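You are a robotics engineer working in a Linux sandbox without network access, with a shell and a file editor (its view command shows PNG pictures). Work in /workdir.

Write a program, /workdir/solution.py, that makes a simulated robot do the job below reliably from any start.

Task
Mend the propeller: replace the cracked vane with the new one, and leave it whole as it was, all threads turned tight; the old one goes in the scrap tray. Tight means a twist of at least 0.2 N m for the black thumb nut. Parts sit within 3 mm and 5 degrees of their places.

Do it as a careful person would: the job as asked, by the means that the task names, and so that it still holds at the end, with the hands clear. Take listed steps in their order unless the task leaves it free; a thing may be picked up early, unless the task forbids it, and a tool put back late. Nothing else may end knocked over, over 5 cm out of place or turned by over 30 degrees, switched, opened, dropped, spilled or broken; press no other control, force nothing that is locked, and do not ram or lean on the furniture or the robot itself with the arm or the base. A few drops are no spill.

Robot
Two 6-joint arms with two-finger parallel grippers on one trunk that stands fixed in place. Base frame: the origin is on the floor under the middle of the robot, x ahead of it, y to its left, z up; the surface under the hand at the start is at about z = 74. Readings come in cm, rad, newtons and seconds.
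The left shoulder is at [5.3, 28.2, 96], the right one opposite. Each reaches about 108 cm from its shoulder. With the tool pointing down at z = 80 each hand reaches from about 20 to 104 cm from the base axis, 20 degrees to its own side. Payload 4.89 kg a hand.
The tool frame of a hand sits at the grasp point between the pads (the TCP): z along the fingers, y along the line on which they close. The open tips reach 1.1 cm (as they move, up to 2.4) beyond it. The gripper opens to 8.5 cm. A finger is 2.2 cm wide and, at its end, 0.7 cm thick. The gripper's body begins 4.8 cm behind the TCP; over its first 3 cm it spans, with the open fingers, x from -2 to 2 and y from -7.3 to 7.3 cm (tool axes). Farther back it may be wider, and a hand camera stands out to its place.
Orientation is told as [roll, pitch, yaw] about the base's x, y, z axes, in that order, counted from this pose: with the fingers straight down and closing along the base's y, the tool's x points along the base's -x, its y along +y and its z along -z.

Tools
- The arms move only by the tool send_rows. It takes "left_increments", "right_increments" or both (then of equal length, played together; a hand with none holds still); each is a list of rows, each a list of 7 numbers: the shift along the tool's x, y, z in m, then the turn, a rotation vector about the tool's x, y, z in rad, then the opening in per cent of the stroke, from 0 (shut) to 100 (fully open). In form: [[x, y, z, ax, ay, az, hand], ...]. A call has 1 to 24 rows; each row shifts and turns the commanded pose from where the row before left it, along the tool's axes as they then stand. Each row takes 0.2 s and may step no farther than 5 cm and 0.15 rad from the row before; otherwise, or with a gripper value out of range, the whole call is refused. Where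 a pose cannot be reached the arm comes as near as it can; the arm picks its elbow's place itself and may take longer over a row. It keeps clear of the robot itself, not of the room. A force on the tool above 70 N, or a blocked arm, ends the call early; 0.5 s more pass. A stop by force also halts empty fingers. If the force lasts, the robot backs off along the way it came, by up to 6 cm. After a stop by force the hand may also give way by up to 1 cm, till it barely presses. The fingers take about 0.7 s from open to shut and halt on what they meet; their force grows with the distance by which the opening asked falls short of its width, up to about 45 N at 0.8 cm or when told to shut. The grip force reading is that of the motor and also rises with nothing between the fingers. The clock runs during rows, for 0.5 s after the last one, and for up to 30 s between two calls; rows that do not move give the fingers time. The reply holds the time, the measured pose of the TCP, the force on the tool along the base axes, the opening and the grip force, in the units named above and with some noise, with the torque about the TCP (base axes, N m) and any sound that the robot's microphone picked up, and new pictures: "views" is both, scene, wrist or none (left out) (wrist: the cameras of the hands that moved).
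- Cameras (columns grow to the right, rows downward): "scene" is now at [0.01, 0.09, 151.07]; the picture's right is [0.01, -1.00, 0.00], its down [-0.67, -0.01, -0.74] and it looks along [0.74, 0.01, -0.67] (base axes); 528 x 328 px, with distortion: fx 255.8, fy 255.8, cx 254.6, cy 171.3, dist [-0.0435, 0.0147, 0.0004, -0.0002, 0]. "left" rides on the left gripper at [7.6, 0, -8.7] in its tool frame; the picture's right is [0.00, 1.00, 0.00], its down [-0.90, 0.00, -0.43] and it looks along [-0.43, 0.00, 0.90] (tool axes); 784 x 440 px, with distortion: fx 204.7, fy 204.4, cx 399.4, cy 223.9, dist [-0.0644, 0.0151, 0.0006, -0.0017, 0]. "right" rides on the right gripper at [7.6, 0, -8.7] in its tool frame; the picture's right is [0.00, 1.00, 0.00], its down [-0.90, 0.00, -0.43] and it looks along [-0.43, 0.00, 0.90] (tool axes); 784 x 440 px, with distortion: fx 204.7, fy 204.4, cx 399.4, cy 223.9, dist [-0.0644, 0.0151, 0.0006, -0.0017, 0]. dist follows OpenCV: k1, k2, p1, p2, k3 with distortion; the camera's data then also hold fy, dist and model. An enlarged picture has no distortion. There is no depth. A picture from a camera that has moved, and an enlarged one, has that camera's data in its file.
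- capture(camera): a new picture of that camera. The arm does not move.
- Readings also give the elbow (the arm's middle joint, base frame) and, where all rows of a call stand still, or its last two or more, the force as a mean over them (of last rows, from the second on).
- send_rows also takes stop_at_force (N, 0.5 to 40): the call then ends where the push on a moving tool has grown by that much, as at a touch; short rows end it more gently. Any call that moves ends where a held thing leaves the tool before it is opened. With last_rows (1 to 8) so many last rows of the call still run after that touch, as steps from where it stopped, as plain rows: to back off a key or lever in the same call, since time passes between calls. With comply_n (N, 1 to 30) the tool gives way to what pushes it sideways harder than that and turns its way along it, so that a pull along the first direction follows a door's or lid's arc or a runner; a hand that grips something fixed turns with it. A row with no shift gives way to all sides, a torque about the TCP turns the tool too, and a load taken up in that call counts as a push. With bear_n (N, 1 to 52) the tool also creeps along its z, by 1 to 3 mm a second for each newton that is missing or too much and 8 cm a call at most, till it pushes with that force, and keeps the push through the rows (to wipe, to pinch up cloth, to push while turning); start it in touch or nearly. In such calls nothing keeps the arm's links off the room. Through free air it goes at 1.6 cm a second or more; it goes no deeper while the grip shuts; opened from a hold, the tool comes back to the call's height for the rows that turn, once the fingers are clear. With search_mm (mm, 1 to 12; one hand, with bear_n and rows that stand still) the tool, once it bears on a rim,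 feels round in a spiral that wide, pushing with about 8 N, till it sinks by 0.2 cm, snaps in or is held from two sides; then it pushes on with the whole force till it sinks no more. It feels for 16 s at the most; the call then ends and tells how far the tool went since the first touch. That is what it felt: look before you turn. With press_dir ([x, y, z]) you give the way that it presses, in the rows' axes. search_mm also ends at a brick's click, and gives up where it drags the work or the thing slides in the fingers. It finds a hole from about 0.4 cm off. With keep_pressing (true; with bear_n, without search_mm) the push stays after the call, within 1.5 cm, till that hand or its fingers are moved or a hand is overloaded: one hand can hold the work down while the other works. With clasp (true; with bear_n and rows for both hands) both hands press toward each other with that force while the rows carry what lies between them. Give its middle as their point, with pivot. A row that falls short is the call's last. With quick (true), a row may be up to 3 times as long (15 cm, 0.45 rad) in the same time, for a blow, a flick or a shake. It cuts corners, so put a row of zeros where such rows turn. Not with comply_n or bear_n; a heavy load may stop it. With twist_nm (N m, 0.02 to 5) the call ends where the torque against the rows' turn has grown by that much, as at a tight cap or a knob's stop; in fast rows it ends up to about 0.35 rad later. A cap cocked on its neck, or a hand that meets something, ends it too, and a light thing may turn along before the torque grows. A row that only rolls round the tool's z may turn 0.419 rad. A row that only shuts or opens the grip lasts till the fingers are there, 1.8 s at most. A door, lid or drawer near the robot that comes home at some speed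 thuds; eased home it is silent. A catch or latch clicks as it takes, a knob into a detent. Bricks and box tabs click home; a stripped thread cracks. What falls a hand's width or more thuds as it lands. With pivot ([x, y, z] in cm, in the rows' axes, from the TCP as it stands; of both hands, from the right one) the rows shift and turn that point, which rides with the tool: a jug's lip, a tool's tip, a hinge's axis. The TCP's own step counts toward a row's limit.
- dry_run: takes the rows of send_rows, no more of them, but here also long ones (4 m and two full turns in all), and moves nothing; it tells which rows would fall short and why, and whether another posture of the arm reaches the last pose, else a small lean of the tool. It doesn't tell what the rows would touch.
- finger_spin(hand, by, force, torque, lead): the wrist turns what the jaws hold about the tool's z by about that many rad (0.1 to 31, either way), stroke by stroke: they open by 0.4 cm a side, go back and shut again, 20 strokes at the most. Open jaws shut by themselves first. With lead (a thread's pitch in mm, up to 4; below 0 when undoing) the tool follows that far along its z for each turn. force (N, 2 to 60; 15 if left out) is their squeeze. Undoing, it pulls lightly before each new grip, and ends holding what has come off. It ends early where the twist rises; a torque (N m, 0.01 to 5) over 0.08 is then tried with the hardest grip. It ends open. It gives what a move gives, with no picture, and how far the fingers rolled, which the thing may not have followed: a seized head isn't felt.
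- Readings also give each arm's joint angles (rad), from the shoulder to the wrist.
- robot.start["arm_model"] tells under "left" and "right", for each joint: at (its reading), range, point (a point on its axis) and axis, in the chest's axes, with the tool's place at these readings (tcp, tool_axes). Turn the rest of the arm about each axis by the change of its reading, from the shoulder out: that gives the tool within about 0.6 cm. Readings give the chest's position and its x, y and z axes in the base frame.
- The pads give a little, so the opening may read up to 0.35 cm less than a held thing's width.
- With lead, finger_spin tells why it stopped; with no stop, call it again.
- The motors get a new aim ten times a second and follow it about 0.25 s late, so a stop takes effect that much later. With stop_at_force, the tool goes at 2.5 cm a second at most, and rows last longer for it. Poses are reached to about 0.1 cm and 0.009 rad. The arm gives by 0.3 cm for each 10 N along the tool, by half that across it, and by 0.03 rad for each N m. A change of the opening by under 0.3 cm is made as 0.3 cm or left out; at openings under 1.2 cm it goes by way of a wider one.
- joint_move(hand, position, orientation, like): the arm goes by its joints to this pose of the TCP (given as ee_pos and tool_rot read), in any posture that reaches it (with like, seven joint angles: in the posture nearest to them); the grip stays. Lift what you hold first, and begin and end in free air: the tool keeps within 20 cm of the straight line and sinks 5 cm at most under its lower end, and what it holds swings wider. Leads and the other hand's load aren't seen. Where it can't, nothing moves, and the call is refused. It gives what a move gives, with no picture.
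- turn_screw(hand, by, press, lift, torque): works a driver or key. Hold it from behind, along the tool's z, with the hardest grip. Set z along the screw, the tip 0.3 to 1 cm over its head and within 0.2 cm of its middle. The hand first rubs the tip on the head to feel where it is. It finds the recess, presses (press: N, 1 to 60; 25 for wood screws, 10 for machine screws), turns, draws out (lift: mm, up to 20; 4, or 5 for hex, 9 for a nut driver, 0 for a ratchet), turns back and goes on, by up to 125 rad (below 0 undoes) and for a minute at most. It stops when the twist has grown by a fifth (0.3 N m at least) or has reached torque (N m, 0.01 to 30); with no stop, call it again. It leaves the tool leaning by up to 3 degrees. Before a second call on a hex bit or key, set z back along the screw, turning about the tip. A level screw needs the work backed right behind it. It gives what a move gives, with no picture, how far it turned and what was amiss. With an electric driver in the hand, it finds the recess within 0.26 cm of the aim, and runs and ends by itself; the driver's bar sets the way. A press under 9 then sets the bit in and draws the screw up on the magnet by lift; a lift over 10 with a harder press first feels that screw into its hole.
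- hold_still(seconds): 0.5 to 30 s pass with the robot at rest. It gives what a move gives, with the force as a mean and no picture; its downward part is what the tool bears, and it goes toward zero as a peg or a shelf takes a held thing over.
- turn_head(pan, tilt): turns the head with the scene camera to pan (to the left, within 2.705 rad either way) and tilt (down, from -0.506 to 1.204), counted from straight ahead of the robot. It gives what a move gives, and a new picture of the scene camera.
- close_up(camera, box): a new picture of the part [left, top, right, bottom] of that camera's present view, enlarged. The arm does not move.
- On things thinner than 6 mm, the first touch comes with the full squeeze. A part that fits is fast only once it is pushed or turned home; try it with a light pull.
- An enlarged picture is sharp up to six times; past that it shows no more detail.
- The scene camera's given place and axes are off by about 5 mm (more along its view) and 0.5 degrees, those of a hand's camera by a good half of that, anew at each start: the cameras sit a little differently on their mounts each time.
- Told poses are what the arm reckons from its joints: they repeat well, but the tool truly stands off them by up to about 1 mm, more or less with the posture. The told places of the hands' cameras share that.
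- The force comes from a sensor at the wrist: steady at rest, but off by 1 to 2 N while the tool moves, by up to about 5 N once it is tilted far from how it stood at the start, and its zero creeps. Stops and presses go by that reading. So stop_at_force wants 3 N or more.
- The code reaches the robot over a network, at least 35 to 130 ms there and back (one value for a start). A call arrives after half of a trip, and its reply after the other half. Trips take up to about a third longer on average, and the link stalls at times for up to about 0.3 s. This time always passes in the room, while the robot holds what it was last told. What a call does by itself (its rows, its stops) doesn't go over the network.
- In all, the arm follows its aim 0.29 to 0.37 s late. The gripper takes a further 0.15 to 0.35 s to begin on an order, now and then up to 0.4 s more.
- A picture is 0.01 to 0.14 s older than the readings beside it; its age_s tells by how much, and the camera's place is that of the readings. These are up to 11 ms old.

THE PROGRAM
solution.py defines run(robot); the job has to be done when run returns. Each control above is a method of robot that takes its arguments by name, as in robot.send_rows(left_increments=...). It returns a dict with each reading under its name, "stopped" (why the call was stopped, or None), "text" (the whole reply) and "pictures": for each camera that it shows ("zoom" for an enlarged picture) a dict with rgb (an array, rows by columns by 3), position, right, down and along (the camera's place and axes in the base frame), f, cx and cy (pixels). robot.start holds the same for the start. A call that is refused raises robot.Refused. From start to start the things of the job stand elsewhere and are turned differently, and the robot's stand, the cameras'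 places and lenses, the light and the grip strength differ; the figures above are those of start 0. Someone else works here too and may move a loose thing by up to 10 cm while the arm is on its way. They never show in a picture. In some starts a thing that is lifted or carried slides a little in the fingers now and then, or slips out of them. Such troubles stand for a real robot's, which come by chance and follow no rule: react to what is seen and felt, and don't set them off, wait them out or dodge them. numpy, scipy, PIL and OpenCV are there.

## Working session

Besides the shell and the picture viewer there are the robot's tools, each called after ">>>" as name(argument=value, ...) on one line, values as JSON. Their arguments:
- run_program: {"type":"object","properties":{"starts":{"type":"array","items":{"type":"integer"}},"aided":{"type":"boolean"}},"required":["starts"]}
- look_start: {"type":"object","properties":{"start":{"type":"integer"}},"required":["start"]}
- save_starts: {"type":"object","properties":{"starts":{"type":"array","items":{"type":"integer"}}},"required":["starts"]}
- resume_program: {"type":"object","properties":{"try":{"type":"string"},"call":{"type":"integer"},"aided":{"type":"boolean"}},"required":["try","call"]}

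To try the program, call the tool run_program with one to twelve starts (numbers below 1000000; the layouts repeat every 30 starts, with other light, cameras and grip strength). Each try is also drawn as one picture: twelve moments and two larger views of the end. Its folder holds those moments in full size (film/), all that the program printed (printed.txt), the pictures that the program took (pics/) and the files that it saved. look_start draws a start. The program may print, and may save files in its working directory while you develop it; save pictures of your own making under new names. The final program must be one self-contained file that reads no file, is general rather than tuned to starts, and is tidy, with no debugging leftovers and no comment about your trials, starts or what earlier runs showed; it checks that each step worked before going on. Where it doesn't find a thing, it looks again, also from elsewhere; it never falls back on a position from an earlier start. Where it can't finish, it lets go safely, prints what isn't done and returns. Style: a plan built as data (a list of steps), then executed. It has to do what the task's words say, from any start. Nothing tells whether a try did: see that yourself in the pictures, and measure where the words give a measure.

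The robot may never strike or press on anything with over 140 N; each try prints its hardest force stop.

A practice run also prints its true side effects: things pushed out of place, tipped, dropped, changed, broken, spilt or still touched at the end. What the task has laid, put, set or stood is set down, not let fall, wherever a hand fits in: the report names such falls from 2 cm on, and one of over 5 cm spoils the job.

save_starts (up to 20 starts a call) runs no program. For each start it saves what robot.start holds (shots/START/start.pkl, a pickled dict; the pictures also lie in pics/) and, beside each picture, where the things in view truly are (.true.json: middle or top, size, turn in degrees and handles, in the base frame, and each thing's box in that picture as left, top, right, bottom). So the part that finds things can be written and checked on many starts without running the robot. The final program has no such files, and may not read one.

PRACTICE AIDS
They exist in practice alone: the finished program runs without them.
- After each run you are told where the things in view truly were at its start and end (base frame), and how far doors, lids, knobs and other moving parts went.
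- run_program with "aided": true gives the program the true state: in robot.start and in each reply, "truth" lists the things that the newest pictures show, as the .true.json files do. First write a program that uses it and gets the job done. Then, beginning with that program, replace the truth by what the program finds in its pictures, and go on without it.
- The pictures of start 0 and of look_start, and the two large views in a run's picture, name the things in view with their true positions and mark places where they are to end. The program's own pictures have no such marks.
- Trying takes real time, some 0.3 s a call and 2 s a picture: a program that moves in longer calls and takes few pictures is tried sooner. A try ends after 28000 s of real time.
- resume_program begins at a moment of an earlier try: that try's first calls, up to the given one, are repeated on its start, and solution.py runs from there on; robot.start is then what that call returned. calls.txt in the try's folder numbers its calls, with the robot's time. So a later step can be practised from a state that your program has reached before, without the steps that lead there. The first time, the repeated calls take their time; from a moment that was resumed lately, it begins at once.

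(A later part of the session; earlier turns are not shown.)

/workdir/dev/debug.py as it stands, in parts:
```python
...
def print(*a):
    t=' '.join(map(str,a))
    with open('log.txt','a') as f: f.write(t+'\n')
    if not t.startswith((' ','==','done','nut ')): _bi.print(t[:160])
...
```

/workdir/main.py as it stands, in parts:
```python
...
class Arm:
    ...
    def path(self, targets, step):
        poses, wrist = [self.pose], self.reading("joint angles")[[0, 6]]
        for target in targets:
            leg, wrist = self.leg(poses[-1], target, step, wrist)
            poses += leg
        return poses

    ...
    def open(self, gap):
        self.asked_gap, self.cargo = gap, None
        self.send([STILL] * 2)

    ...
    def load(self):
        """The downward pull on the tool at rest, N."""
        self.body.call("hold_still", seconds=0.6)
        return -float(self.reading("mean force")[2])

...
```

>>> run_program(starts=[300,301,302,303,304,305,306,307,308,309,314,329])

```text
start 300: the program ran to its end; ended at 1017 s after 497 calls; force stops 0; side effects: none; picture: runs/048_start300/film.png
truly, at the start (base frame, cm): propeller hub middle [85.8, -5.6, 76.3], turned -124.0 degrees; vane middle [80.8, -12.9, 75.5], turned -124.0 degrees; vane middle [89.6, -13.5, 75.5], turned -64.0 degrees; vane middle [94.5, -6.2, 75.5], turned -4.0 degrees; vane middle [90.7, 1.7, 75.5], turned 56.0 degrees; vane middle [81.9, 2.3, 75.5], turned 116.0 degrees; vane middle [81.3, -35.5, 75.4], turned 0.0 degrees; clamp plate middle [85.8, -5.6, 77.2], turned -124.0 degrees; black thumb nut middle [85.5, -9.4, 78.0], turned -124.0 degrees; black thumb nut middle [89.2, -3.9, 78.0], turned -124.0 degrees; black thumb nut middle [82.6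, -3.4, 78.0], turned -124.0 degrees; cracked vane middle [77.0, -4.9, 75.5], turned 176.0 degrees; scrap tray top [84.4, 40.5, 74.4], turned -113.0 degrees; scrap tray middle [84.4, 40.5, 75.7], turned -113.0 degrees
truly, at the end (base frame, cm): propeller hub middle [83.4, -5.9, 76.3], turned -129.0 degrees; vane middle [77.9, -12.7, 75.5], turned -129.0 degrees; vane middle [86.6, -14.1, 75.5], turned -69.0 degrees; vane middle [92.1, -7.3, 75.5], turned -9.0 degrees; vane middle [89.0, 0.9, 75.5], turned 50.0 degrees; vane middle [80.1, 2.2, 75.5], turned 113.0 degrees; vane middle [74.7, -4.5, 75.5], turned 171.0 degrees; clamp plate middle [83.4, -5.9, 77.2], turned -129.0 degrees; black thumb nut middle [82.8, -9.7, 78.0], turned -30.0 degrees; black thumb nut middle [87.0, -4.6, 78.0], turned -30.0 degrees; black thumb nut middle [80.5, -3.5, 78.0], turned -25.0 degrees; cracked vane middle [84.5, 40.5, 75.1], turned 157.0 degrees; scrap tray top [84.4, 40.5, 74.4], turned -113.0 degrees; scrap tray middle [84.4, 40.5, 75.7], turned -113.0 degrees
done: find the propeller, the new vane and the tray
done: find the cracked vane
done: check the helping hand's camera
done: check the working hand's camera
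done: bring the nuts within reach
done: take off nut 1
done: take off nut 2
done: take off nut 3
done: release the propeller
done: take off the clamp plate
put the cracked vane in the scrap tray: the cracked vane slipped out of the fingers
done: put the cracked vane in the scrap tray
done: fit the new vane
done: put the clamp plate back
done: put nut 1 on its stud
done: run nut 1 down
done: put nut 2 on its stud
done: run nut 2 down
done: put nut 3 on its stud
done: run nut 3 down
done: bring the propeller back to its place
nut 1 took 0.36 N m
done: tighten nut 1
nut 2 took 0.37 N m
done: tighten nut 2
nut 3 took 0.43 N m
done: tighten nut 3
nut 1 took 0.49 N m
done: check that nut 1 is still tight
nut 2 took 0.45 N m
done: check that nut 2 is still tight
nut 3 took 0.51 N m
done: check that nut 3 is still tight
done: release the propeller
done: look the propeller over
done: take the hands clear

start 301: the program ran to its end; ended at 992 s after 465 calls; force stops 0; side effects: none; picture: runs/048_start301/film.png
truly, at the start (base frame, cm): propeller hub middle [83.2, -10.7, 76.3], turned -29.0 degrees; vane middle [90.9, -15.0, 75.5], turned -29.0 degrees; vane middle [90.8, -6.2, 75.5], turned 31.0 degrees; vane middle [83.1, -1.9, 75.5], turned 91.0 degrees; vane middle [75.5, -6.4, 75.5], turned 151.0 degrees; vane middle [75.6, -15.2, 75.5], turned -149.0 degrees; vane middle [86.3, -45.5, 75.4], turned 0.0 degrees; clamp plate middle [83.2, -10.8, 77.2], turned -29.0 degrees; black thumb nut middle [87.0, -10.7, 78.0], turned -29.0 degrees; black thumb nut middle [81.3, -7.5, 78.0], turned -29.0 degrees; black thumb nut middle [81.4, -14.1, 78.0], turned -29.0 degrees; cracked vane middle [83.3, -19.5, 75.5], turned -89.0 degrees; scrap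 tray top [80.1, 26.8, 74.4], turned -61.0 degrees; scrap tray middle [80.1, 26.8, 75.7], turned -61.0 degrees
truly, at the end (base frame, cm): propeller hub middle [82.8, -10.9, 76.3], turned -37.0 degrees; vane middle [89.8, -16.3, 75.5], turned -38.0 degrees; vane middle [91.0, -7.4, 75.5], turned 23.0 degrees; vane middle [84.0, -2.1, 75.5], turned 82.0 degrees; vane middle [75.7, -5.7, 75.5], turned 145.0 degrees; vane middle [74.6, -14.2, 75.5], turned -159.0 degrees; vane middle [81.6, -19.6, 75.5], turned -99.0 degrees; clamp plate middle [82.8, -10.8, 77.2], turned -37.0 degrees; black thumb nut middle [86.6, -11.4, 78.0], turned 79.0 degrees; black thumb nut middle [81.4, -7.4, 78.0], turned 77.0 degrees; black thumb nut middle [80.5, -13.9, 78.0], turned 73.0 degrees; cracked vane middle [80.1, 26.7, 75.1], turned -151.0 degrees; scrap tray top [80.1, 26.8, 74.4], turned -61.0 degrees; scrap tray middle [80.1, 26.8, 75.7], turned -61.0 degrees
done: find the propeller, the new vane and the tray
done: find the cracked vane
done: check the helping hand's camera
done: check the working hand's camera
done: bring the nuts within reach
done: take off nut 1
done: take off nut 2
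done: take off nut 3
done: release the propeller
done: take off the clamp plate
done: put the cracked vane in the scrap tray
done: fit the new vane
done: put the clamp plate back
done: put nut 1 on its stud
done: run nut 1 down
done: put nut 2 on its stud
done: run nut 2 down
done: put nut 3 on its stud
done: run nut 3 down
done: bring the propeller back to its place
nut 1 took 0.33 N m
done: tighten nut 1
nut 2 took 0.36 N m
done: tighten nut 2
nut 3 took 0.40 N m
done: tighten nut 3
nut 1 took 0.35 N m
done: check that nut 1 is still tight
nut 2 took 0.42 N m
done: check that nut 2 is still tight
nut 3 took 0.46 N m
done: check that nut 3 is still tight
done: release the propeller
done: look the propeller over
done: take the hands clear

start 302: the program ran to its end; ended at 1029 s after 494 calls; force stops 0; side effects: none; picture: runs/048_start302/film.png
truly, at the start (base frame, cm): propeller hub middle [84.2, 13.2, 76.3], turned -114.0 degrees; vane middle [80.6, 5.2, 75.5], turned -114.0 degrees; vane middle [89.3, 6.1, 75.5], turned -54.0 degrees; vane middle [92.9, 14.1, 75.5], turned 6.0 degrees; vane middle [87.8, 21.2, 75.5], turned 66.0 degrees; vane middle [79.0, 20.3, 75.5], turned 126.0 degrees; vane middle [81.3, -35.5, 75.4], turned 0.0 degrees; clamp plate middle [84.1, 13.2, 77.2], turned -114.0 degrees; black thumb nut middle [84.5, 9.4, 78.0], turned -114.0 degrees; black thumb nut middle [87.2, 15.4, 78.0], turned -114.0 degrees; black thumb nut middle [80.7, 14.8, 78.0], turned -114.0 degrees; cracked vane middle [75.4, 12.3, 75.5], turned -174.0 degrees; scrap tray top [83.6, 39.8, 74.4], turned -105.0 degrees; scrap tray middle [83.6, 39.8, 75.7], turned -105.0 degrees
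truly, at the end (base frame, cm): propeller hub middle [84.4, 12.5, 76.3], turned -123.0 degrees; vane middle [79.8, 5.0, 75.5], turned -121.0 degrees; vane middle [88.4, 4.7, 75.5], turned -62.0 degrees; vane middle [93.1, 12.0, 75.5], turned -4.0 degrees; vane middle [89.1, 19.9, 75.5], turned 57.0 degrees; vane middle [80.2, 20.3, 75.5], turned 118.0 degrees; vane middle [75.5, 13.0, 75.5], turned 177.0 degrees; clamp plate middle [84.3, 12.5, 77.2], turned -123.0 degrees; black thumb nut middle [84.2, 8.7, 78.0], turned -41.0 degrees; black thumb nut middle [87.7, 14.2, 78.0], turned -18.0 degrees; black thumb nut middle [81.2, 14.5, 78.0], turned -13.0 degrees; cracked vane middle [83.3, 39.7, 75.1], turned -12.0 degrees; scrap tray top [83.6, 39.8, 74.4], turned -105.0 degrees; scrap tray middle [83.6, 39.8, 75.7], turned -105.0 degrees
done: find the propeller, the new vane and the tray
done: find the cracked vane
done: check the helping hand's camera
done: check the working hand's camera
done: bring the nuts within reach
done: take off nut 1
done: take off nut 2
done: take off nut 3
done: release the propeller
done: take off the clamp plate
done: put the cracked vane in the scrap tray
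done: fit the new vane
done: put the clamp plate back
done: put nut 1 on its stud
done: run nut 1 down
done: put nut 2 on its stud
done: run nut 2 down
done: put nut 3 on its stud
done: run nut 3 down
done: bring the propeller back to its place
nut 1 took 0.42 N m
done: tighten nut 1
nut 2 took 0.38 N m
done: tighten nut 2
nut 3 took 0.34 N m
done: tighten nut 3
nut 1 took 0.42 N m
done: check that nut 1 is still tight
nut 2 took 0.44 N m
done: check that nut 2 is still tight
nut 3 took 0.47 N m
done: check that nut 3 is still tight
done: release the propeller
done: look the propeller over
done: take the hands clear

start 303: the program ran to its end; ended at 922 s after 457 calls; force stops 0; side effects: none; picture: runs/048_start303/film.png
truly, at the start (base frame, cm): propeller hub middle [81.6, -2.0, 76.3], turned -96.0 degrees; vane middle [80.8, -10.8, 75.5], turned -96.0 degrees; vane middle [88.8, -7.2, 75.5], turned -36.0 degrees; vane middle [89.7, 1.6, 75.5], turned 24.0 degrees; vane middle [82.5, 6.7, 75.5], turned 84.0 degrees; vane middle [74.5, 3.1, 75.5], turned 144.0 degrees; vane middle [81.3, -30.5, 75.4], turned 0.0 degrees; clamp plate middle [81.6, -2.0, 77.2], turned -96.0 degrees; black thumb nut middle [83.2, -5.5, 78.0], turned -96.0 degrees; black thumb nut middle [83.9, 1.0, 78.0], turned -96.0 degrees; black thumb nut middle [77.9, -1.7, 78.0], turned -96.0 degrees; cracked vane middle [73.6, -5.7, 75.5], turned -156.0 degrees; scrap tray top [85.0, 32.5, 74.4], turned -119.0 degrees
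truly, at the end (base frame, cm): propeller hub middle [80.3, -2.2, 76.3], turned -102.0 degrees; vane middle [78.6, -10.9, 75.5], turned -101.0 degrees; vane middle [87.0, -8.1, 75.5], turned -41.0 degrees; vane middle [88.7, 0.5, 75.5], turned 18.0 degrees; vane middle [82.2, 6.4, 75.5], turned 78.0 degrees; vane middle [73.7, 3.5, 75.5], turned 140.0 degrees; vane middle [72.0, -5.0, 75.5], turned -161.0 degrees; clamp plate middle [80.3, -2.2, 77.2], turned -103.0 degrees; black thumb nut middle [81.5, -5.9, 78.0], turned 3.0 degrees; black thumb nut middle [82.9, 0.6, 78.0], turned 1.0 degrees; black thumb nut middle [76.6, -1.4, 78.0], turned 5.0 degrees; cracked vane middle [84.8, 32.5, 75.1], turned -27.0 degrees; scrap tray top [85.0, 32.5, 74.4], turned -119.0 degrees; scrap tray middle [85.0, 32.5, 75.7], turned -119.0 degrees
done: find the propeller, the new vane and the tray
done: find the cracked vane
done: check the helping hand's camera
done: check the working hand's camera
done: bring the nuts within reach
done: take off nut 1
done: take off nut 2
done: take off nut 3
done: release the propeller
done: take off the clamp plate
done: put the cracked vane in the scrap tray
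done: fit the new vane
done: put the clamp plate back
done: put nut 1 on its stud
done: run nut 1 down
done: put nut 2 on its stud
done: run nut 2 down
done: put nut 3 on its stud
done: run nut 3 down
done: bring the propeller back to its place
nut 1 took 0.41 N m
done: tighten nut 1
nut 2 took 0.39 N m
done: tighten nut 2
nut 3 took 0.41 N m
done: tighten nut 3
nut 1 took 0.41 N m
done: check that nut 1 is still tight
nut 2 took 0.46 N m
done: check that nut 2 is still tight
nut 3 took 0.40 N m
done: check that nut 3 is still tight
done: release the propeller
done: look the propeller over
done: take the hands clear

start 304: the program ran to its end; ended at 958 s after 468 calls; force stops 0; side effects: none; picture: runs/048_start304/film.png
truly, at the start (base frame, cm): propeller hub middle [79.8, -3.5, 76.3], turned -42.0 degrees; vane middle [86.4, -9.4, 75.5], turned -42.0 degrees; vane middle [88.2, -0.8, 75.5], turned 18.0 degrees; vane middle [81.6, 5.1, 75.5], turned 78.0 degrees; vane middle [73.3, 2.4, 75.5], turned 138.0 degrees; vane middle [71.5, -6.2, 75.5], turned -162.0 degrees; vane middle [81.3, -35.5, 75.4], turned 0.0 degrees; clamp plate middle [79.8, -3.5, 77.2], turned -42.0 degrees; black thumb nut middle [83.5, -4.3, 78.0], turned -42.0 degrees; black thumb nut middle [78.6, 0.1, 78.0], turned -42.0 degrees; black thumb nut middle [77.3, -6.3, 78.0], turned -42.0 degrees; cracked vane middle [78.0, -12.1, 75.5], turned -102.0 degrees; scrap tray top [80.1, 26.3, 74.4], turned -55.0 degrees; scrap tray middle [80.1, 26.3, 75.7], turned -55.0 degrees
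truly, at the end (base frame, cm): propeller hub middle [79.7, -3.8, 76.3], turned -50.0 degrees; vane middle [85.2, -10.7, 75.5], turned -52.0 degrees; vane middle [88.4, -2.3, 75.5], turned 10.0 degrees; vane middle [82.7, 4.5, 75.5], turned 70.0 degrees; vane middle [73.9, 2.8, 75.5], turned 132.0 degrees; vane middle [70.9, -5.2, 75.5], turned -172.0 degrees; vane middle [76.5, -12.0, 75.5], turned -112.0 degrees; clamp plate middle [79.7, -3.8, 77.2], turned -49.0 degrees; black thumb nut middle [83.2, -5.1, 78.0], turned 60.0 degrees; black thumb nut middle [79.0, -0.1, 78.0], turned 64.0 degrees; black thumb nut middle [76.7, -6.2, 78.0], turned 61.0 degrees; cracked vane middle [80.2, 26.2, 75.1], turned -142.0 degrees; scrap tray top [80.1, 26.3, 74.4], turned -55.0 degrees; scrap tray middle [80.1, 26.3, 75.7], turned -55.0 degrees
done: find the propeller, the new vane and the tray
done: find the cracked vane
done: check the helping hand's camera
done: check the working hand's camera
done: bring the nuts within reach
done: take off nut 1
done: take off nut 2
done: take off nut 3
done: release the propeller
done: take off the clamp plate
done: put the cracked vane in the scrap tray
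done: fit the new vane
done: put the clamp plate back
done: put nut 1 on its stud
done: run nut 1 down
done: put nut 2 on its stud
done: run nut 2 down
done: put nut 3 on its stud
done: run nut 3 down
done: bring the propeller back to its place
nut 1 took 0.36 N m
done: tighten nut 1
nut 2 took 0.39 N m
done: tighten nut 2
nut 3 took 0.40 N m
done: tighten nut 3
nut 1 took 0.46 N m
done: check that nut 1 is still tight
nut 2 took 0.45 N m
done: check that nut 2 is still tight
nut 3 took 0.45 N m
done: check that nut 3 is still tight
done: release the propeller
done: look the propeller over
done: take the hands clear

start 305: the program ran to its end; ended at 1066 s after 544 calls; force stops 0; side effects: none; picture: runs/048_start305/film.png
truly, at the start (base frame, cm): propeller hub middle [85.5, -12.2, 76.3], turned -119.0 degrees; vane middle [81.1, -19.9, 75.5], turned -119.0 degrees; vane middle [89.9, -19.8, 75.5], turned -60.0 degrees; vane middle [94.3, -12.1, 75.5], turned 1.0 degrees; vane middle [89.8, -4.6, 75.5], turned 61.0 degrees; vane middle [81.0, -4.6, 75.5], turned 121.0 degrees; vane middle [86.3, -45.5, 75.4], turned 0.0 degrees; clamp plate middle [85.4, -12.2, 77.2], turned -119.0 degrees; black thumb nut middle [85.5, -16.0, 78.0], turned -119.0 degrees; black thumb nut middle [88.7, -10.3, 78.0], turned -119.0 degrees; black thumb nut middle [82.2, -10.4, 78.0], turned -119.0 degrees; cracked vane middle [76.7, -12.3, 75.5], turned -179.0 degrees; scrap tray top [81.3, 20.4, 74.4], turned -83.0 degrees; scrap tray middle [81.3, 20.4, 75.7], turned -83.0 degrees
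truly, at the end (base frame, cm): propeller hub middle [84.8, -12.1, 76.3], turned -128.0 degrees; vane middle [79.4, -19.0, 75.5], turned -127.0 degrees; vane middle [88.2, -20.1, 75.5], turned -66.0 degrees; vane middle [93.5, -13.3, 75.5], turned -8.0 degrees; vane middle [90.2, -5.1, 75.5], turned 52.0 degrees; vane middle [81.3, -4.0, 75.5], turned 115.0 degrees; vane middle [76.1, -10.9, 75.5], turned 172.0 degrees; clamp plate middle [84.7, -12.0, 77.2], turned -127.0 degrees; black thumb nut middle [84.3, -15.8, 78.0], turned -15.0 degrees; black thumb nut middle [88.3, -10.6, 78.0], turned -22.0 degrees; black thumb nut middle [81.8, -9.7, 78.0], turned -15.0 degrees; cracked vane middle [81.3, 20.3, 75.1], turned -168.0 degrees; scrap tray top [81.3, 20.4, 74.4], turned -83.0 degrees
done: find the propeller, the new vane and the tray
done: find the cracked vane
done: check the helping hand's camera
done: check the working hand's camera
done: bring the nuts within reach
done: take off nut 1
done: take off nut 2
done: take off nut 3
done: release the propeller
done: take off the clamp plate
done: put the cracked vane in the scrap tray
fit the new vane: the new vane slipped out of the fingers
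fit the new vane: the new vane slipped out of the fingers
done: fit the new vane
done: put the clamp plate back
done: put nut 1 on its stud
done: run nut 1 down
done: put nut 2 on its stud
done: run nut 2 down
done: put nut 3 on its stud
done: run nut 3 down
done: bring the propeller back to its place
nut 1 took 0.38 N m
done: tighten nut 1
nut 2 took 0.38 N m
done: tighten nut 2
nut 3 took 0.42 N m
done: tighten nut 3
nut 1 took 0.45 N m
done: check that nut 1 is still tight
nut 2 took 0.37 N m
done: check that nut 2 is still tight
nut 3 took 0.34 N m
done: check that nut 3 is still tight
done: release the propeller
done: look the propeller over
done: take the hands clear

start 306: the program ran to its end; ended at 931 s after 455 calls; force stops 0; side effects: none; picture: runs/048_start306/film.png
truly, at the start (base frame, cm): propeller hub middle [78.0, -14.6, 76.3], turned -68.0 degrees; vane middle [81.3, -22.8, 75.5], turned -68.0 degrees; vane middle [86.7, -15.9, 75.5], turned -8.0 degrees; vane middle [83.5, -7.7, 75.5], turned 52.0 degrees; vane middle [74.8, -6.4, 75.5], turned 112.0 degrees; vane middle [69.3, -13.4, 75.5], turned 172.0 degrees; vane middle [81.3, -50.5, 75.4], turned 0.0 degrees; clamp plate middle [78.0, -14.6, 77.2], turned -68.0 degrees; black thumb nut middle [81.0, -17.0, 78.0], turned -68.0 degrees; black thumb nut middle [78.6, -10.9, 78.0], turned -68.0 degrees; black thumb nut middle [74.5, -16.0, 78.0], turned -68.0 degrees; cracked vane middle [72.6, -21.5, 75.5], turned -128.0 degrees; scrap tray top [88.2, 24.1, 74.4], turned -81.0 degrees
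truly, at the end (base frame, cm): propeller hub middle [77.7, -14.9, 76.3], turned -76.0 degrees; vane middle [79.7, -23.5, 75.5], turned -76.0 degrees; vane middle [86.1, -17.3, 75.5], turned -16.0 degrees; vane middle [84.1, -8.9, 75.5], turned 43.0 degrees; vane middle [75.3, -6.4, 75.5], turned 106.0 degrees; vane middle [69.2, -12.4, 75.5], turned 163.0 degrees; vane middle [71.2, -21.0, 75.5], turned -137.0 degrees; clamp plate middle [77.6, -14.9, 77.2], turned -75.0 degrees; black thumb nut middle [80.3, -17.6, 78.0], turned 34.0 degrees; black thumb nut middle [78.7, -11.3, 78.0], turned 38.0 degrees; black thumb nut middle [74.0, -15.8, 78.0], turned 35.0 degrees; cracked vane middle [88.2, 24.6, 75.1], turned -148.0 degrees; scrap tray top [88.3, 24.4, 74.4], turned -82.0 degrees
done: find the propeller, the new vane and the tray
done: find the cracked vane
done: check the helping hand's camera
done: check the working hand's camera
done: bring the nuts within reach
done: take off nut 1
done: take off nut 2
done: take off nut 3
done: release the propeller
done: take off the clamp plate
done: put the cracked vane in the scrap tray
done: fit the new vane
done: put the clamp plate back
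done: put nut 1 on its stud
done: run nut 1 down
done: put nut 2 on its stud
done: run nut 2 down
done: put nut 3 on its stud
done: run nut 3 down
done: bring the propeller back to its place
nut 1 took 0.33 N m
done: tighten nut 1
nut 2 took 0.36 N m
done: tighten nut 2
nut 3 took 0.34 N m
done: tighten nut 3
nut 1 took 0.43 N m
done: check that nut 1 is still tight
nut 2 took 0.40 N m
done: check that nut 2 is still tight
nut 3 took 0.44 N m
done: check that nut 3 is still tight
done: release the propeller
done: look the propeller over
done: take the hands clear

start 307: the program ran to its end; ended at 939 s after 461 calls; force stops 0; side effects: none; picture: runs/048_start307/film.png
truly, at the start (base frame, cm): propeller hub middle [83.3, -5.4, 76.3], turned -115.0 degrees; vane middle [79.6, -13.4, 75.5], turned -115.0 degrees; vane middle [88.3, -12.6, 75.5], turned -55.0 degrees; vane middle [92.1, -4.7, 75.5], turned 5.0 degrees; vane middle [87.1, 2.6, 75.5], turned 65.0 degrees; vane middle [78.3, 1.8, 75.5], turned 125.0 degrees; vane middle [81.3, -40.5, 75.4], turned 0.0 degrees; clamp plate middle [83.3, -5.4, 77.2], turned -115.0 degrees; black thumb nut middle [83.6, -9.2, 78.0], turned -115.0 degrees; black thumb nut middle [86.5, -3.2, 78.0], turned -115.0 degrees; black thumb nut middle [79.9, -3.8, 78.0], turned -115.0 degrees; cracked vane middle [74.6, -6.1, 75.5], turned -175.0 degrees; scrap tray top [84.3, 34.1, 74.4], turned -56.0 degrees; scrap tray middle [84.3, 34.1, 75.7], turned -56.0 degrees
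truly, at the end (base frame, cm): propeller hub middle [83.1, -5.7, 76.3], turned -122.0 degrees; vane middle [78.4, -13.1, 75.5], turned -122.0 degrees; vane middle [87.2, -13.4, 75.5], turned -62.0 degrees; vane middle [91.8, -6.0, 75.5], turned -2.0 degrees; vane middle [87.8, 1.8, 75.5], turned 57.0 degrees; vane middle [78.7, 2.0, 75.5], turned 120.0 degrees; vane middle [74.2, -5.4, 75.5], turned 178.0 degrees; clamp plate middle [83.0, -5.6, 77.2], turned -122.0 degrees; black thumb nut middle [82.9, -9.5, 78.0], turned -14.0 degrees; black thumb nut middle [86.4, -3.9, 78.0], turned -16.0 degrees; black thumb nut middle [79.8, -3.7, 78.0], turned -31.0 degrees; cracked vane middle [84.6, 33.8, 75.1], turned -146.0 degrees; scrap tray top [84.3, 34.1, 74.4], turned -56.0 degrees; scrap tray middle [84.3, 34.1, 75.7], turned -56.0 degrees
done: find the propeller, the new vane and the tray
done: find the cracked vane
done: check the helping hand's camera
done: check the working hand's camera
done: bring the nuts within reach
done: take off nut 1
done: take off nut 2
done: take off nut 3
done: release the propeller
done: take off the clamp plate
done: put the cracked vane in the scrap tray
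done: fit the new vane
done: put the clamp plate back
done: put nut 1 on its stud
done: run nut 1 down
done: put nut 2 on its stud
done: run nut 2 down
done: put nut 3 on its stud
done: run nut 3 down
done: bring the propeller back to its place
nut 1 took 0.43 N m
done: tighten nut 1
nut 2 took 0.37 N m
done: tighten nut 2
nut 3 took 0.40 N m
done: tighten nut 3
nut 1 took 0.38 N m
done: check that nut 1 is still tight
nut 2 took 0.38 N m
done: check that nut 2 is still tight
nut 3 took 0.44 N m
done: check that nut 3 is still tight
done: release the propeller
done: look the propeller over
done: take the hands clear

start 308: the program ran to its end; ended at 1035 s after 481 calls; force stops 0; side effects: none; picture: runs/048_start308/film.png
truly, at the start (base frame, cm): propeller hub middle [88.5, -28.1, 76.3], turned -34.0 degrees; vane middle [95.8, -32.9, 75.5], turned -33.0 degrees; vane middle [96.3, -24.2, 75.5], turned 26.0 degrees; vane middle [89.0, -19.3, 75.5], turned 87.0 degrees; vane middle [81.1, -23.2, 75.5], turned 146.0 degrees; vane middle [80.6, -32.0, 75.5], turned -154.0 degrees; vane middle [86.3, -50.5, 75.4], turned 0.0 degrees; clamp plate middle [88.5, -28.1, 77.2], turned -34.0 degrees; black thumb nut middle [92.3, -28.3, 78.0], turned -34.0 degrees; black thumb nut middle [86.8, -24.7, 78.0], turned -34.0 degrees; black thumb nut middle [86.4, -31.3, 78.0], turned -34.0 degrees; cracked vane middle [87.9, -36.9, 75.5], turned -94.0 degrees; scrap tray top [88.4, 18.4, 74.4], turned -113.0 degrees
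truly, at the end (base frame, cm): propeller hub middle [88.5, -27.8, 76.3], turned -39.0 degrees; vane middle [95.4, -33.3, 75.5], turned -39.0 degrees; vane middle [96.8, -24.6, 75.5], turned 20.0 degrees; vane middle [90.0, -19.0, 75.5], turned 80.0 degrees; vane middle [81.5, -22.4, 75.5], turned 144.0 degrees; vane middle [80.3, -31.0, 75.5], turned -158.0 degrees; vane middle [87.1, -36.5, 75.5], turned -100.0 degrees; clamp plate middle [88.6, -27.7, 77.2], turned -39.0 degrees; black thumb nut middle [92.3, -28.3, 78.0], turned 63.0 degrees; black thumb nut middle [87.2, -24.2, 78.0], turned 73.0 degrees; black thumb nut middle [86.2, -30.7, 78.0], turned 69.0 degrees; cracked vane middle [88.6, 18.6, 75.1], turned 160.0 degrees; scrap tray top [88.4, 18.4, 74.4], turned -113.0 degrees
done: find the propeller, the new vane and the tray
done: find the cracked vane
done: check the helping hand's camera
done: check the working hand's camera
done: bring the nuts within reach
done: take off nut 1
done: take off nut 2
done: take off nut 3
done: release the propeller
done: take off the clamp plate
done: put the cracked vane in the scrap tray
done: fit the new vane
done: put the clamp plate back
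done: put nut 1 on its stud
done: run nut 1 down
done: put nut 2 on its stud
done: run nut 2 down
done: put nut 3 on its stud
done: run nut 3 down
done: bring the propeller back to its place
nut 1 took 0.37 N m
done: tighten nut 1
nut 2 took 0.43 N m
done: tighten nut 2
nut 3 took 0.37 N m
done: tighten nut 3
nut 1 took 0.42 N m
done: check that nut 1 is still tight
nut 2 took 0.40 N m
done: check that nut 2 is still tight
nut 3 took 0.44 N m
done: check that nut 3 is still tight
done: release the propeller
done: look the propeller over
done: take the hands clear

start 309: the program ran to its end; ended at 1098 s after 543 calls; force stops 0; side effects: none; picture: runs/048_start309/film.png
truly, at the start (base frame, cm): propeller hub middle [77.3, 0.0, 76.3], turned -84.0 degrees; vane middle [78.2, -8.7, 75.5], turned -84.0 degrees; vane middle [85.3, -3.5, 75.5], turned -24.0 degrees; vane middle [84.4, 5.2, 75.5], turned 36.0 degrees; vane middle [76.3, 8.8, 75.5], turned 96.0 degrees; vane middle [69.2, 3.6, 75.5], turned 156.0 degrees; vane middle [81.3, -35.5, 75.4], turned 0.0 degrees; clamp plate middle [77.3, 0.0, 77.2], turned -84.0 degrees; black thumb nut middle [79.5, -3.0, 78.0], turned -84.0 degrees; black thumb nut middle [78.8, 3.5, 78.0], turned -84.0 degrees; black thumb nut middle [73.5, -0.4, 78.0], turned -84.0 degrees; cracked vane middle [70.2, -5.2, 75.5], turned -144.0 degrees; scrap tray top [80.3, 31.4, 74.4], turned -101.0 degrees; scrap tray middle [80.3, 31.4, 75.7], turned -101.0 degrees
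truly, at the end (base frame, cm): propeller hub middle [77.1, -1.5, 76.3], turned -90.0 degrees; vane middle [77.0, -10.3, 75.5], turned -90.0 degrees; vane middle [84.6, -5.9, 75.5], turned -30.0 degrees; vane middle [84.7, 2.9, 75.5], turned 30.0 degrees; vane middle [77.1, 7.3, 75.5], turned 90.0 degrees; vane middle [69.4, 3.0, 75.5], turned 150.0 degrees; vane middle [69.6, -6.0, 75.5], turned -148.0 degrees; clamp plate middle [77.0, -1.5, 77.2], turned -90.0 degrees; black thumb nut middle [79.0, -4.8, 78.0], turned 20.0 degrees; black thumb nut middle [79.0, 1.8, 78.0], turned 9.0 degrees; black thumb nut middle [73.3, -1.5, 78.0], turned 21.0 degrees; cracked vane middle [80.1, 31.6, 75.1], turned -10.0 degrees; scrap tray top [80.3, 31.4, 74.4], turned -101.0 degrees; scrap tray middle [80.3, 31.4, 75.7], turned -101.0 degrees
done: find the propeller, the new vane and the tray
done: find the cracked vane
done: check the helping hand's camera
done: check the working hand's camera
done: bring the nuts within reach
done: take off nut 1
done: take off nut 2
done: take off nut 3
done: release the propeller
done: take off the clamp plate
done: put the cracked vane in the scrap tray
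fit the new vane: the new vane slipped out of the fingers
fit the new vane: the new vane slipped out of the fingers
done: fit the new vane
done: put the clamp plate back
done: put nut 1 on its stud
done: run nut 1 down
done: put nut 2 on its stud
done: run nut 2 down
done: put nut 3 on its stud
done: run nut 3 down
done: bring the propeller back to its place
nut 1 took 0.37 N m
done: tighten nut 1
nut 2 took 0.37 N m
done: tighten nut 2
nut 3 took 0.35 N m
done: tighten nut 3
nut 1 took 0.44 N m
done: check that nut 1 is still tight
nut 2 took 0.42 N m
done: check that nut 2 is still tight
nut 3 took 0.37 N m
done: check that nut 3 is still tight
done: release the propeller
done: look the propeller over
done: take the hands clear

start 314: the program ran to its end; ended at 1130 s after 554 calls; force stops 0; side effects: none; picture: runs/048_start314/film.png
truly, at the start (base frame, cm): propeller hub middle [80.1, 12.6, 76.3], turned -48.0 degrees; vane middle [86.0, 6.1, 75.5], turned -48.0 degrees; vane middle [88.7, 14.5, 75.5], turned 12.0 degrees; vane middle [82.8, 21.0, 75.5], turned 72.0 degrees; vane middle [74.2, 19.1, 75.5], turned 132.0 degrees; vane middle [71.5, 10.7, 75.5], turned -168.0 degrees; vane middle [81.3, -35.5, 75.4], turned 0.0 degrees; clamp plate middle [80.1, 12.6, 77.2], turned -48.0 degrees; black thumb nut middle [83.7, 11.4, 78.0], turned -48.0 degrees; black thumb nut middle [79.3, 16.3, 78.0], turned -48.0 degrees; black thumb nut middle [77.3, 10.0, 78.0], turned -48.0 degrees; cracked vane middle [77.4, 4.2, 75.5], turned -108.0 degrees; scrap tray top [75.9, 39.0, 74.4], turned -106.0 degrees; scrap tray middle [75.9, 39.0, 75.7], turned -106.0 degrees
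truly, at the end (base frame, cm): propeller hub middle [79.5, 11.4, 76.3], turned -59.0 degrees; vane middle [84.0, 3.9, 75.5], turned -59.0 degrees; vane middle [88.3, 11.7, 75.5], turned 2.0 degrees; vane middle [83.7, 19.1, 75.5], turned 61.0 degrees; vane middle [74.9, 19.0, 75.5], turned 121.0 degrees; vane middle [70.7, 11.0, 75.5], turned -176.0 degrees; vane middle [75.2, 3.7, 75.5], turned -119.0 degrees; clamp plate middle [79.4, 11.4, 77.2], turned -59.0 degrees; black thumb nut middle [82.8, 9.6, 78.0], turned 42.0 degrees; black thumb nut middle [79.4, 15.2, 78.0], turned 52.0 degrees; black thumb nut middle [76.2, 9.4, 78.0], turned 108.0 degrees; cracked vane middle [75.8, 39.0, 75.1], turned -13.0 degrees; scrap tray top [75.9, 39.0, 74.4], turned -106.0 degrees; scrap tray middle [75.9, 39.0, 75.7], turned -106.0 degrees
done: find the propeller, the new vane and the tray
done: find the cracked vane
done: check the helping hand's camera
done: check the working hand's camera
done: bring the nuts within reach
done: take off nut 1
done: take off nut 2
done: take off nut 3
done: release the propeller
done: take off the clamp plate
done: put the cracked vane in the scrap tray
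done: fit the new vane
done: put the clamp plate back
done: put nut 1 on its stud
done: run nut 1 down
done: put nut 2 on its stud
done: run nut 2 down
put nut 3 on its stud: the thumb nut slipped out of the fingers
done: put nut 3 on its stud
done: run nut 3 down
done: bring the propeller back to its place
nut 1 took 0.37 N m
done: tighten nut 1
nut 2 took 0.40 N m
done: tighten nut 2
nut 3 took 0.36 N m
done: tighten nut 3
nut 1 took 0.37 N m
done: check that nut 1 is still tight
nut 2 took 0.42 N m
done: check that nut 2 is still tight
nut 3 took 0.43 N m
done: check that nut 3 is still tight
done: release the propeller
done: look the propeller over
done: take the hands clear

start 329: the program ran to its end; ended at 930 s after 448 calls; force stops 0; side effects: none; picture: runs/048_start329/film.png
truly, at the start (base frame, cm): propeller hub middle [83.8, -23.2, 76.3], turned -87.0 degrees; vane middle [84.3, -32.0, 75.5], turned -87.0 degrees; vane middle [91.6, -27.2, 75.5], turned -27.0 degrees; vane middle [91.2, -18.4, 75.5], turned 33.0 degrees; vane middle [83.4, -14.4, 75.5], turned 93.0 degrees; vane middle [76.0, -19.2, 75.5], turned 153.0 degrees; vane middle [81.3, -45.5, 75.4], turned 0.0 degrees; clamp plate middle [83.8, -23.2, 77.2], turned -87.0 degrees; black thumb nut middle [85.9, -26.4, 78.0], turned -87.0 degrees; black thumb nut middle [85.5, -19.8, 78.0], turned -87.0 degrees; black thumb nut middle [80.0, -23.4, 78.0], turned -87.0 degrees; cracked vane middle [76.4, -28.0, 75.5], turned -147.0 degrees; scrap tray top [76.4, 9.1, 74.4], turned -65.0 degrees; scrap tray middle [76.4, 9.1, 75.7], turned -65.0 degrees
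truly, at the end (base frame, cm): propeller hub middle [83.3, -23.5, 76.3], turned -93.0 degrees; vane middle [82.7, -32.3, 75.5], turned -94.0 degrees; vane middle [90.6, -28.4, 75.5], turned -34.0 degrees; vane middle [91.2, -19.7, 75.5], turned 26.0 degrees; vane middle [83.9, -14.8, 75.5], turned 86.0 degrees; vane middle [75.8, -18.8, 75.5], turned 149.0 degrees; vane middle [75.4, -27.4, 75.5], turned -154.0 degrees; clamp plate middle [83.2, -23.5, 77.2], turned -93.0 degrees; black thumb nut middle [85.0, -26.9, 78.0], turned 13.0 degrees; black thumb nut middle [85.4, -20.3, 78.0], turned 7.0 degrees; black thumb nut middle [79.5, -23.3, 78.0], turned 14.0 degrees; cracked vane middle [76.5, 9.0, 75.1], turned -129.0 degrees; scrap tray top [76.4, 9.1, 74.4], turned -65.0 degrees
done: find the propeller, the new vane and the tray
done: find the cracked vane
done: check the helping hand's camera
done: check the working hand's camera
done: bring the nuts within reach
done: take off nut 1
done: take off nut 2
done: take off nut 3
done: release the propeller
done: take off the clamp plate
done: put the cracked vane in the scrap tray
done: fit the new vane
done: put the clamp plate back
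done: put nut 1 on its stud
done: run nut 1 down
done: put nut 2 on its stud
done: run nut 2 down
done: put nut 3 on its stud
done: run nut 3 down
done: bring the propeller back to its place
nut 1 took 0.41 N m
done: tighten nut 1
nut 2 took 0.42 N m
done: tighten nut 2
nut 3 took 0.42 N m
done: tighten nut 3
nut 1 took 0.47 N m
done: check that nut 1 is still tight
nut 2 took 0.42 N m
done: check that nut 2 is still tight
nut 3 took 0.46 N m
done: check that nut 3 is still tight
done: release the propeller
done: look the propeller over
done: take the hands clear
```

```bash
cd /workdir && python3 - <<'E'
import json,glob,os
from PIL import Image, ImageDraw
for r in (305,309):
    d=f'runs/048_start{r}'
    c=[l.split() for l in open(d+'/calls.txt')]
    s=''.join({'send_rows':'s','close_up':'z','capture':'C','hold_still':'H'}.get(x[3],'?') for x in c)
    print(r,s[150:330])
    ps=sorted(glob.glob(d+'/pics/*.png'))
    ps=[p for p in ps if 200<=int(os.path.basename(p)[:3])<=420]
    print(len(ps))
    out=[]
    for p in ps:
        j=json.load(open(p[:-4]+'.json')); out.append((os.path.basename(p)[:-4],[round(v) for v in j['position']]))
    print(' '.join(f'{n[:3]}{n[4]}{q[0]},{q[1]},{q[2]}' for n,q in out))
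E
```

```text
305 ssszsssszszsssssszsssszsssssssssszCssszssssszssHsssszszszzsszszszsssHsssHsCssssssssszszszsszszszssszssssszssHsssszszszsszszszssszssssszsssszzszzsssssszsszszssssszzssssszsssssszzsss
52
204z82,-13,92 209z87,24,93 221z67,25,102 222l67,25,102 227z81,-45,93 233z81,-45,92 242z85,-50,92 244z72,-37,92 246z88,-29,92 247z88,-29,92 250z83,-28,92 252z70,-38,92 254z80,-50,92 265r92,-40,84 276z89,-54,92 278z69,-54,92 280z82,-69,92 283z78,-70,92 286z69,-54,92 288z86,-50,92 292z76,-52,91 298z76,-54,90 307z76,-64,92 309z69,-50,92 311z83,-43,92 314z89,-53,92 316z69,-53,92 318z83,-68,92 323z76,-52,91 329z75,-53,90 334z83,-12,94 335z83,-12,94 337z83,-12,91 338z83,-12,91 346z83,-12,93 349z79,-16,92 351z65,-32,92 357z79,-16,91 358z79,-16,91 365z82,-36,90 372z82,-14,92 373z82,-14,92 379z82,-14,92 380z82,-14,92 382z96,-10,92 387z96,-10,92 388z96,-10,92 407z82,-14,92 408z82,-14,92 410z85,-41,90 418z89,-14,92 419z89,-14,92
309 ssszszszssssszsssszssssssszCssszssssszsHsssszszszsszszszssHsssHsHsssszszszsszszszssHsssHsCsssssssszszszzCsszszszssszssssszsssszzszzsssszsssszszsssssszzssssszsssssszzssssssszzszsssz
54
205z74,33,93 213z65,34,102 214l65,34,102 219z75,-35,93 225z76,-35,92 233z82,-46,92 235z68,-34,92 237z84,-25,92 240z80,-24,92 242z68,-34,92 244z78,-46,92 259z85,-44,92 262z67,-34,92 264z86,-28,92 267z83,-25,92 269z68,-34,92 271z81,-46,92 281r71,-31,91 291z86,-37,92 293z74,-26,92 295z85,-15,92 296z85,-15,92 297r85,-15,92 300z92,-18,92 302z74,-26,92 304z93,-34,92 309z79,-24,91 315z79,-25,90 320z75,-2,94 321z75,-2,94 323z75,-2,91 324z75,-2,91 330z75,-2,93 335z72,6,92 337z65,-15,92 344z72,6,91 345z72,6,91 352z85,11,90 359z76,-4,92 360z76,-4,92 368z76,-4,92 369z76,-4,92 371z85,-1,92 376z85,-1,92 377z85,-1,92 396z71,3,92 397z71,3,92 399z81,25,90 406z80,2,92 407z80,2,92 412z80,2,92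 413z80,2,92 416z79,-5,92 417z79,-5,92
```

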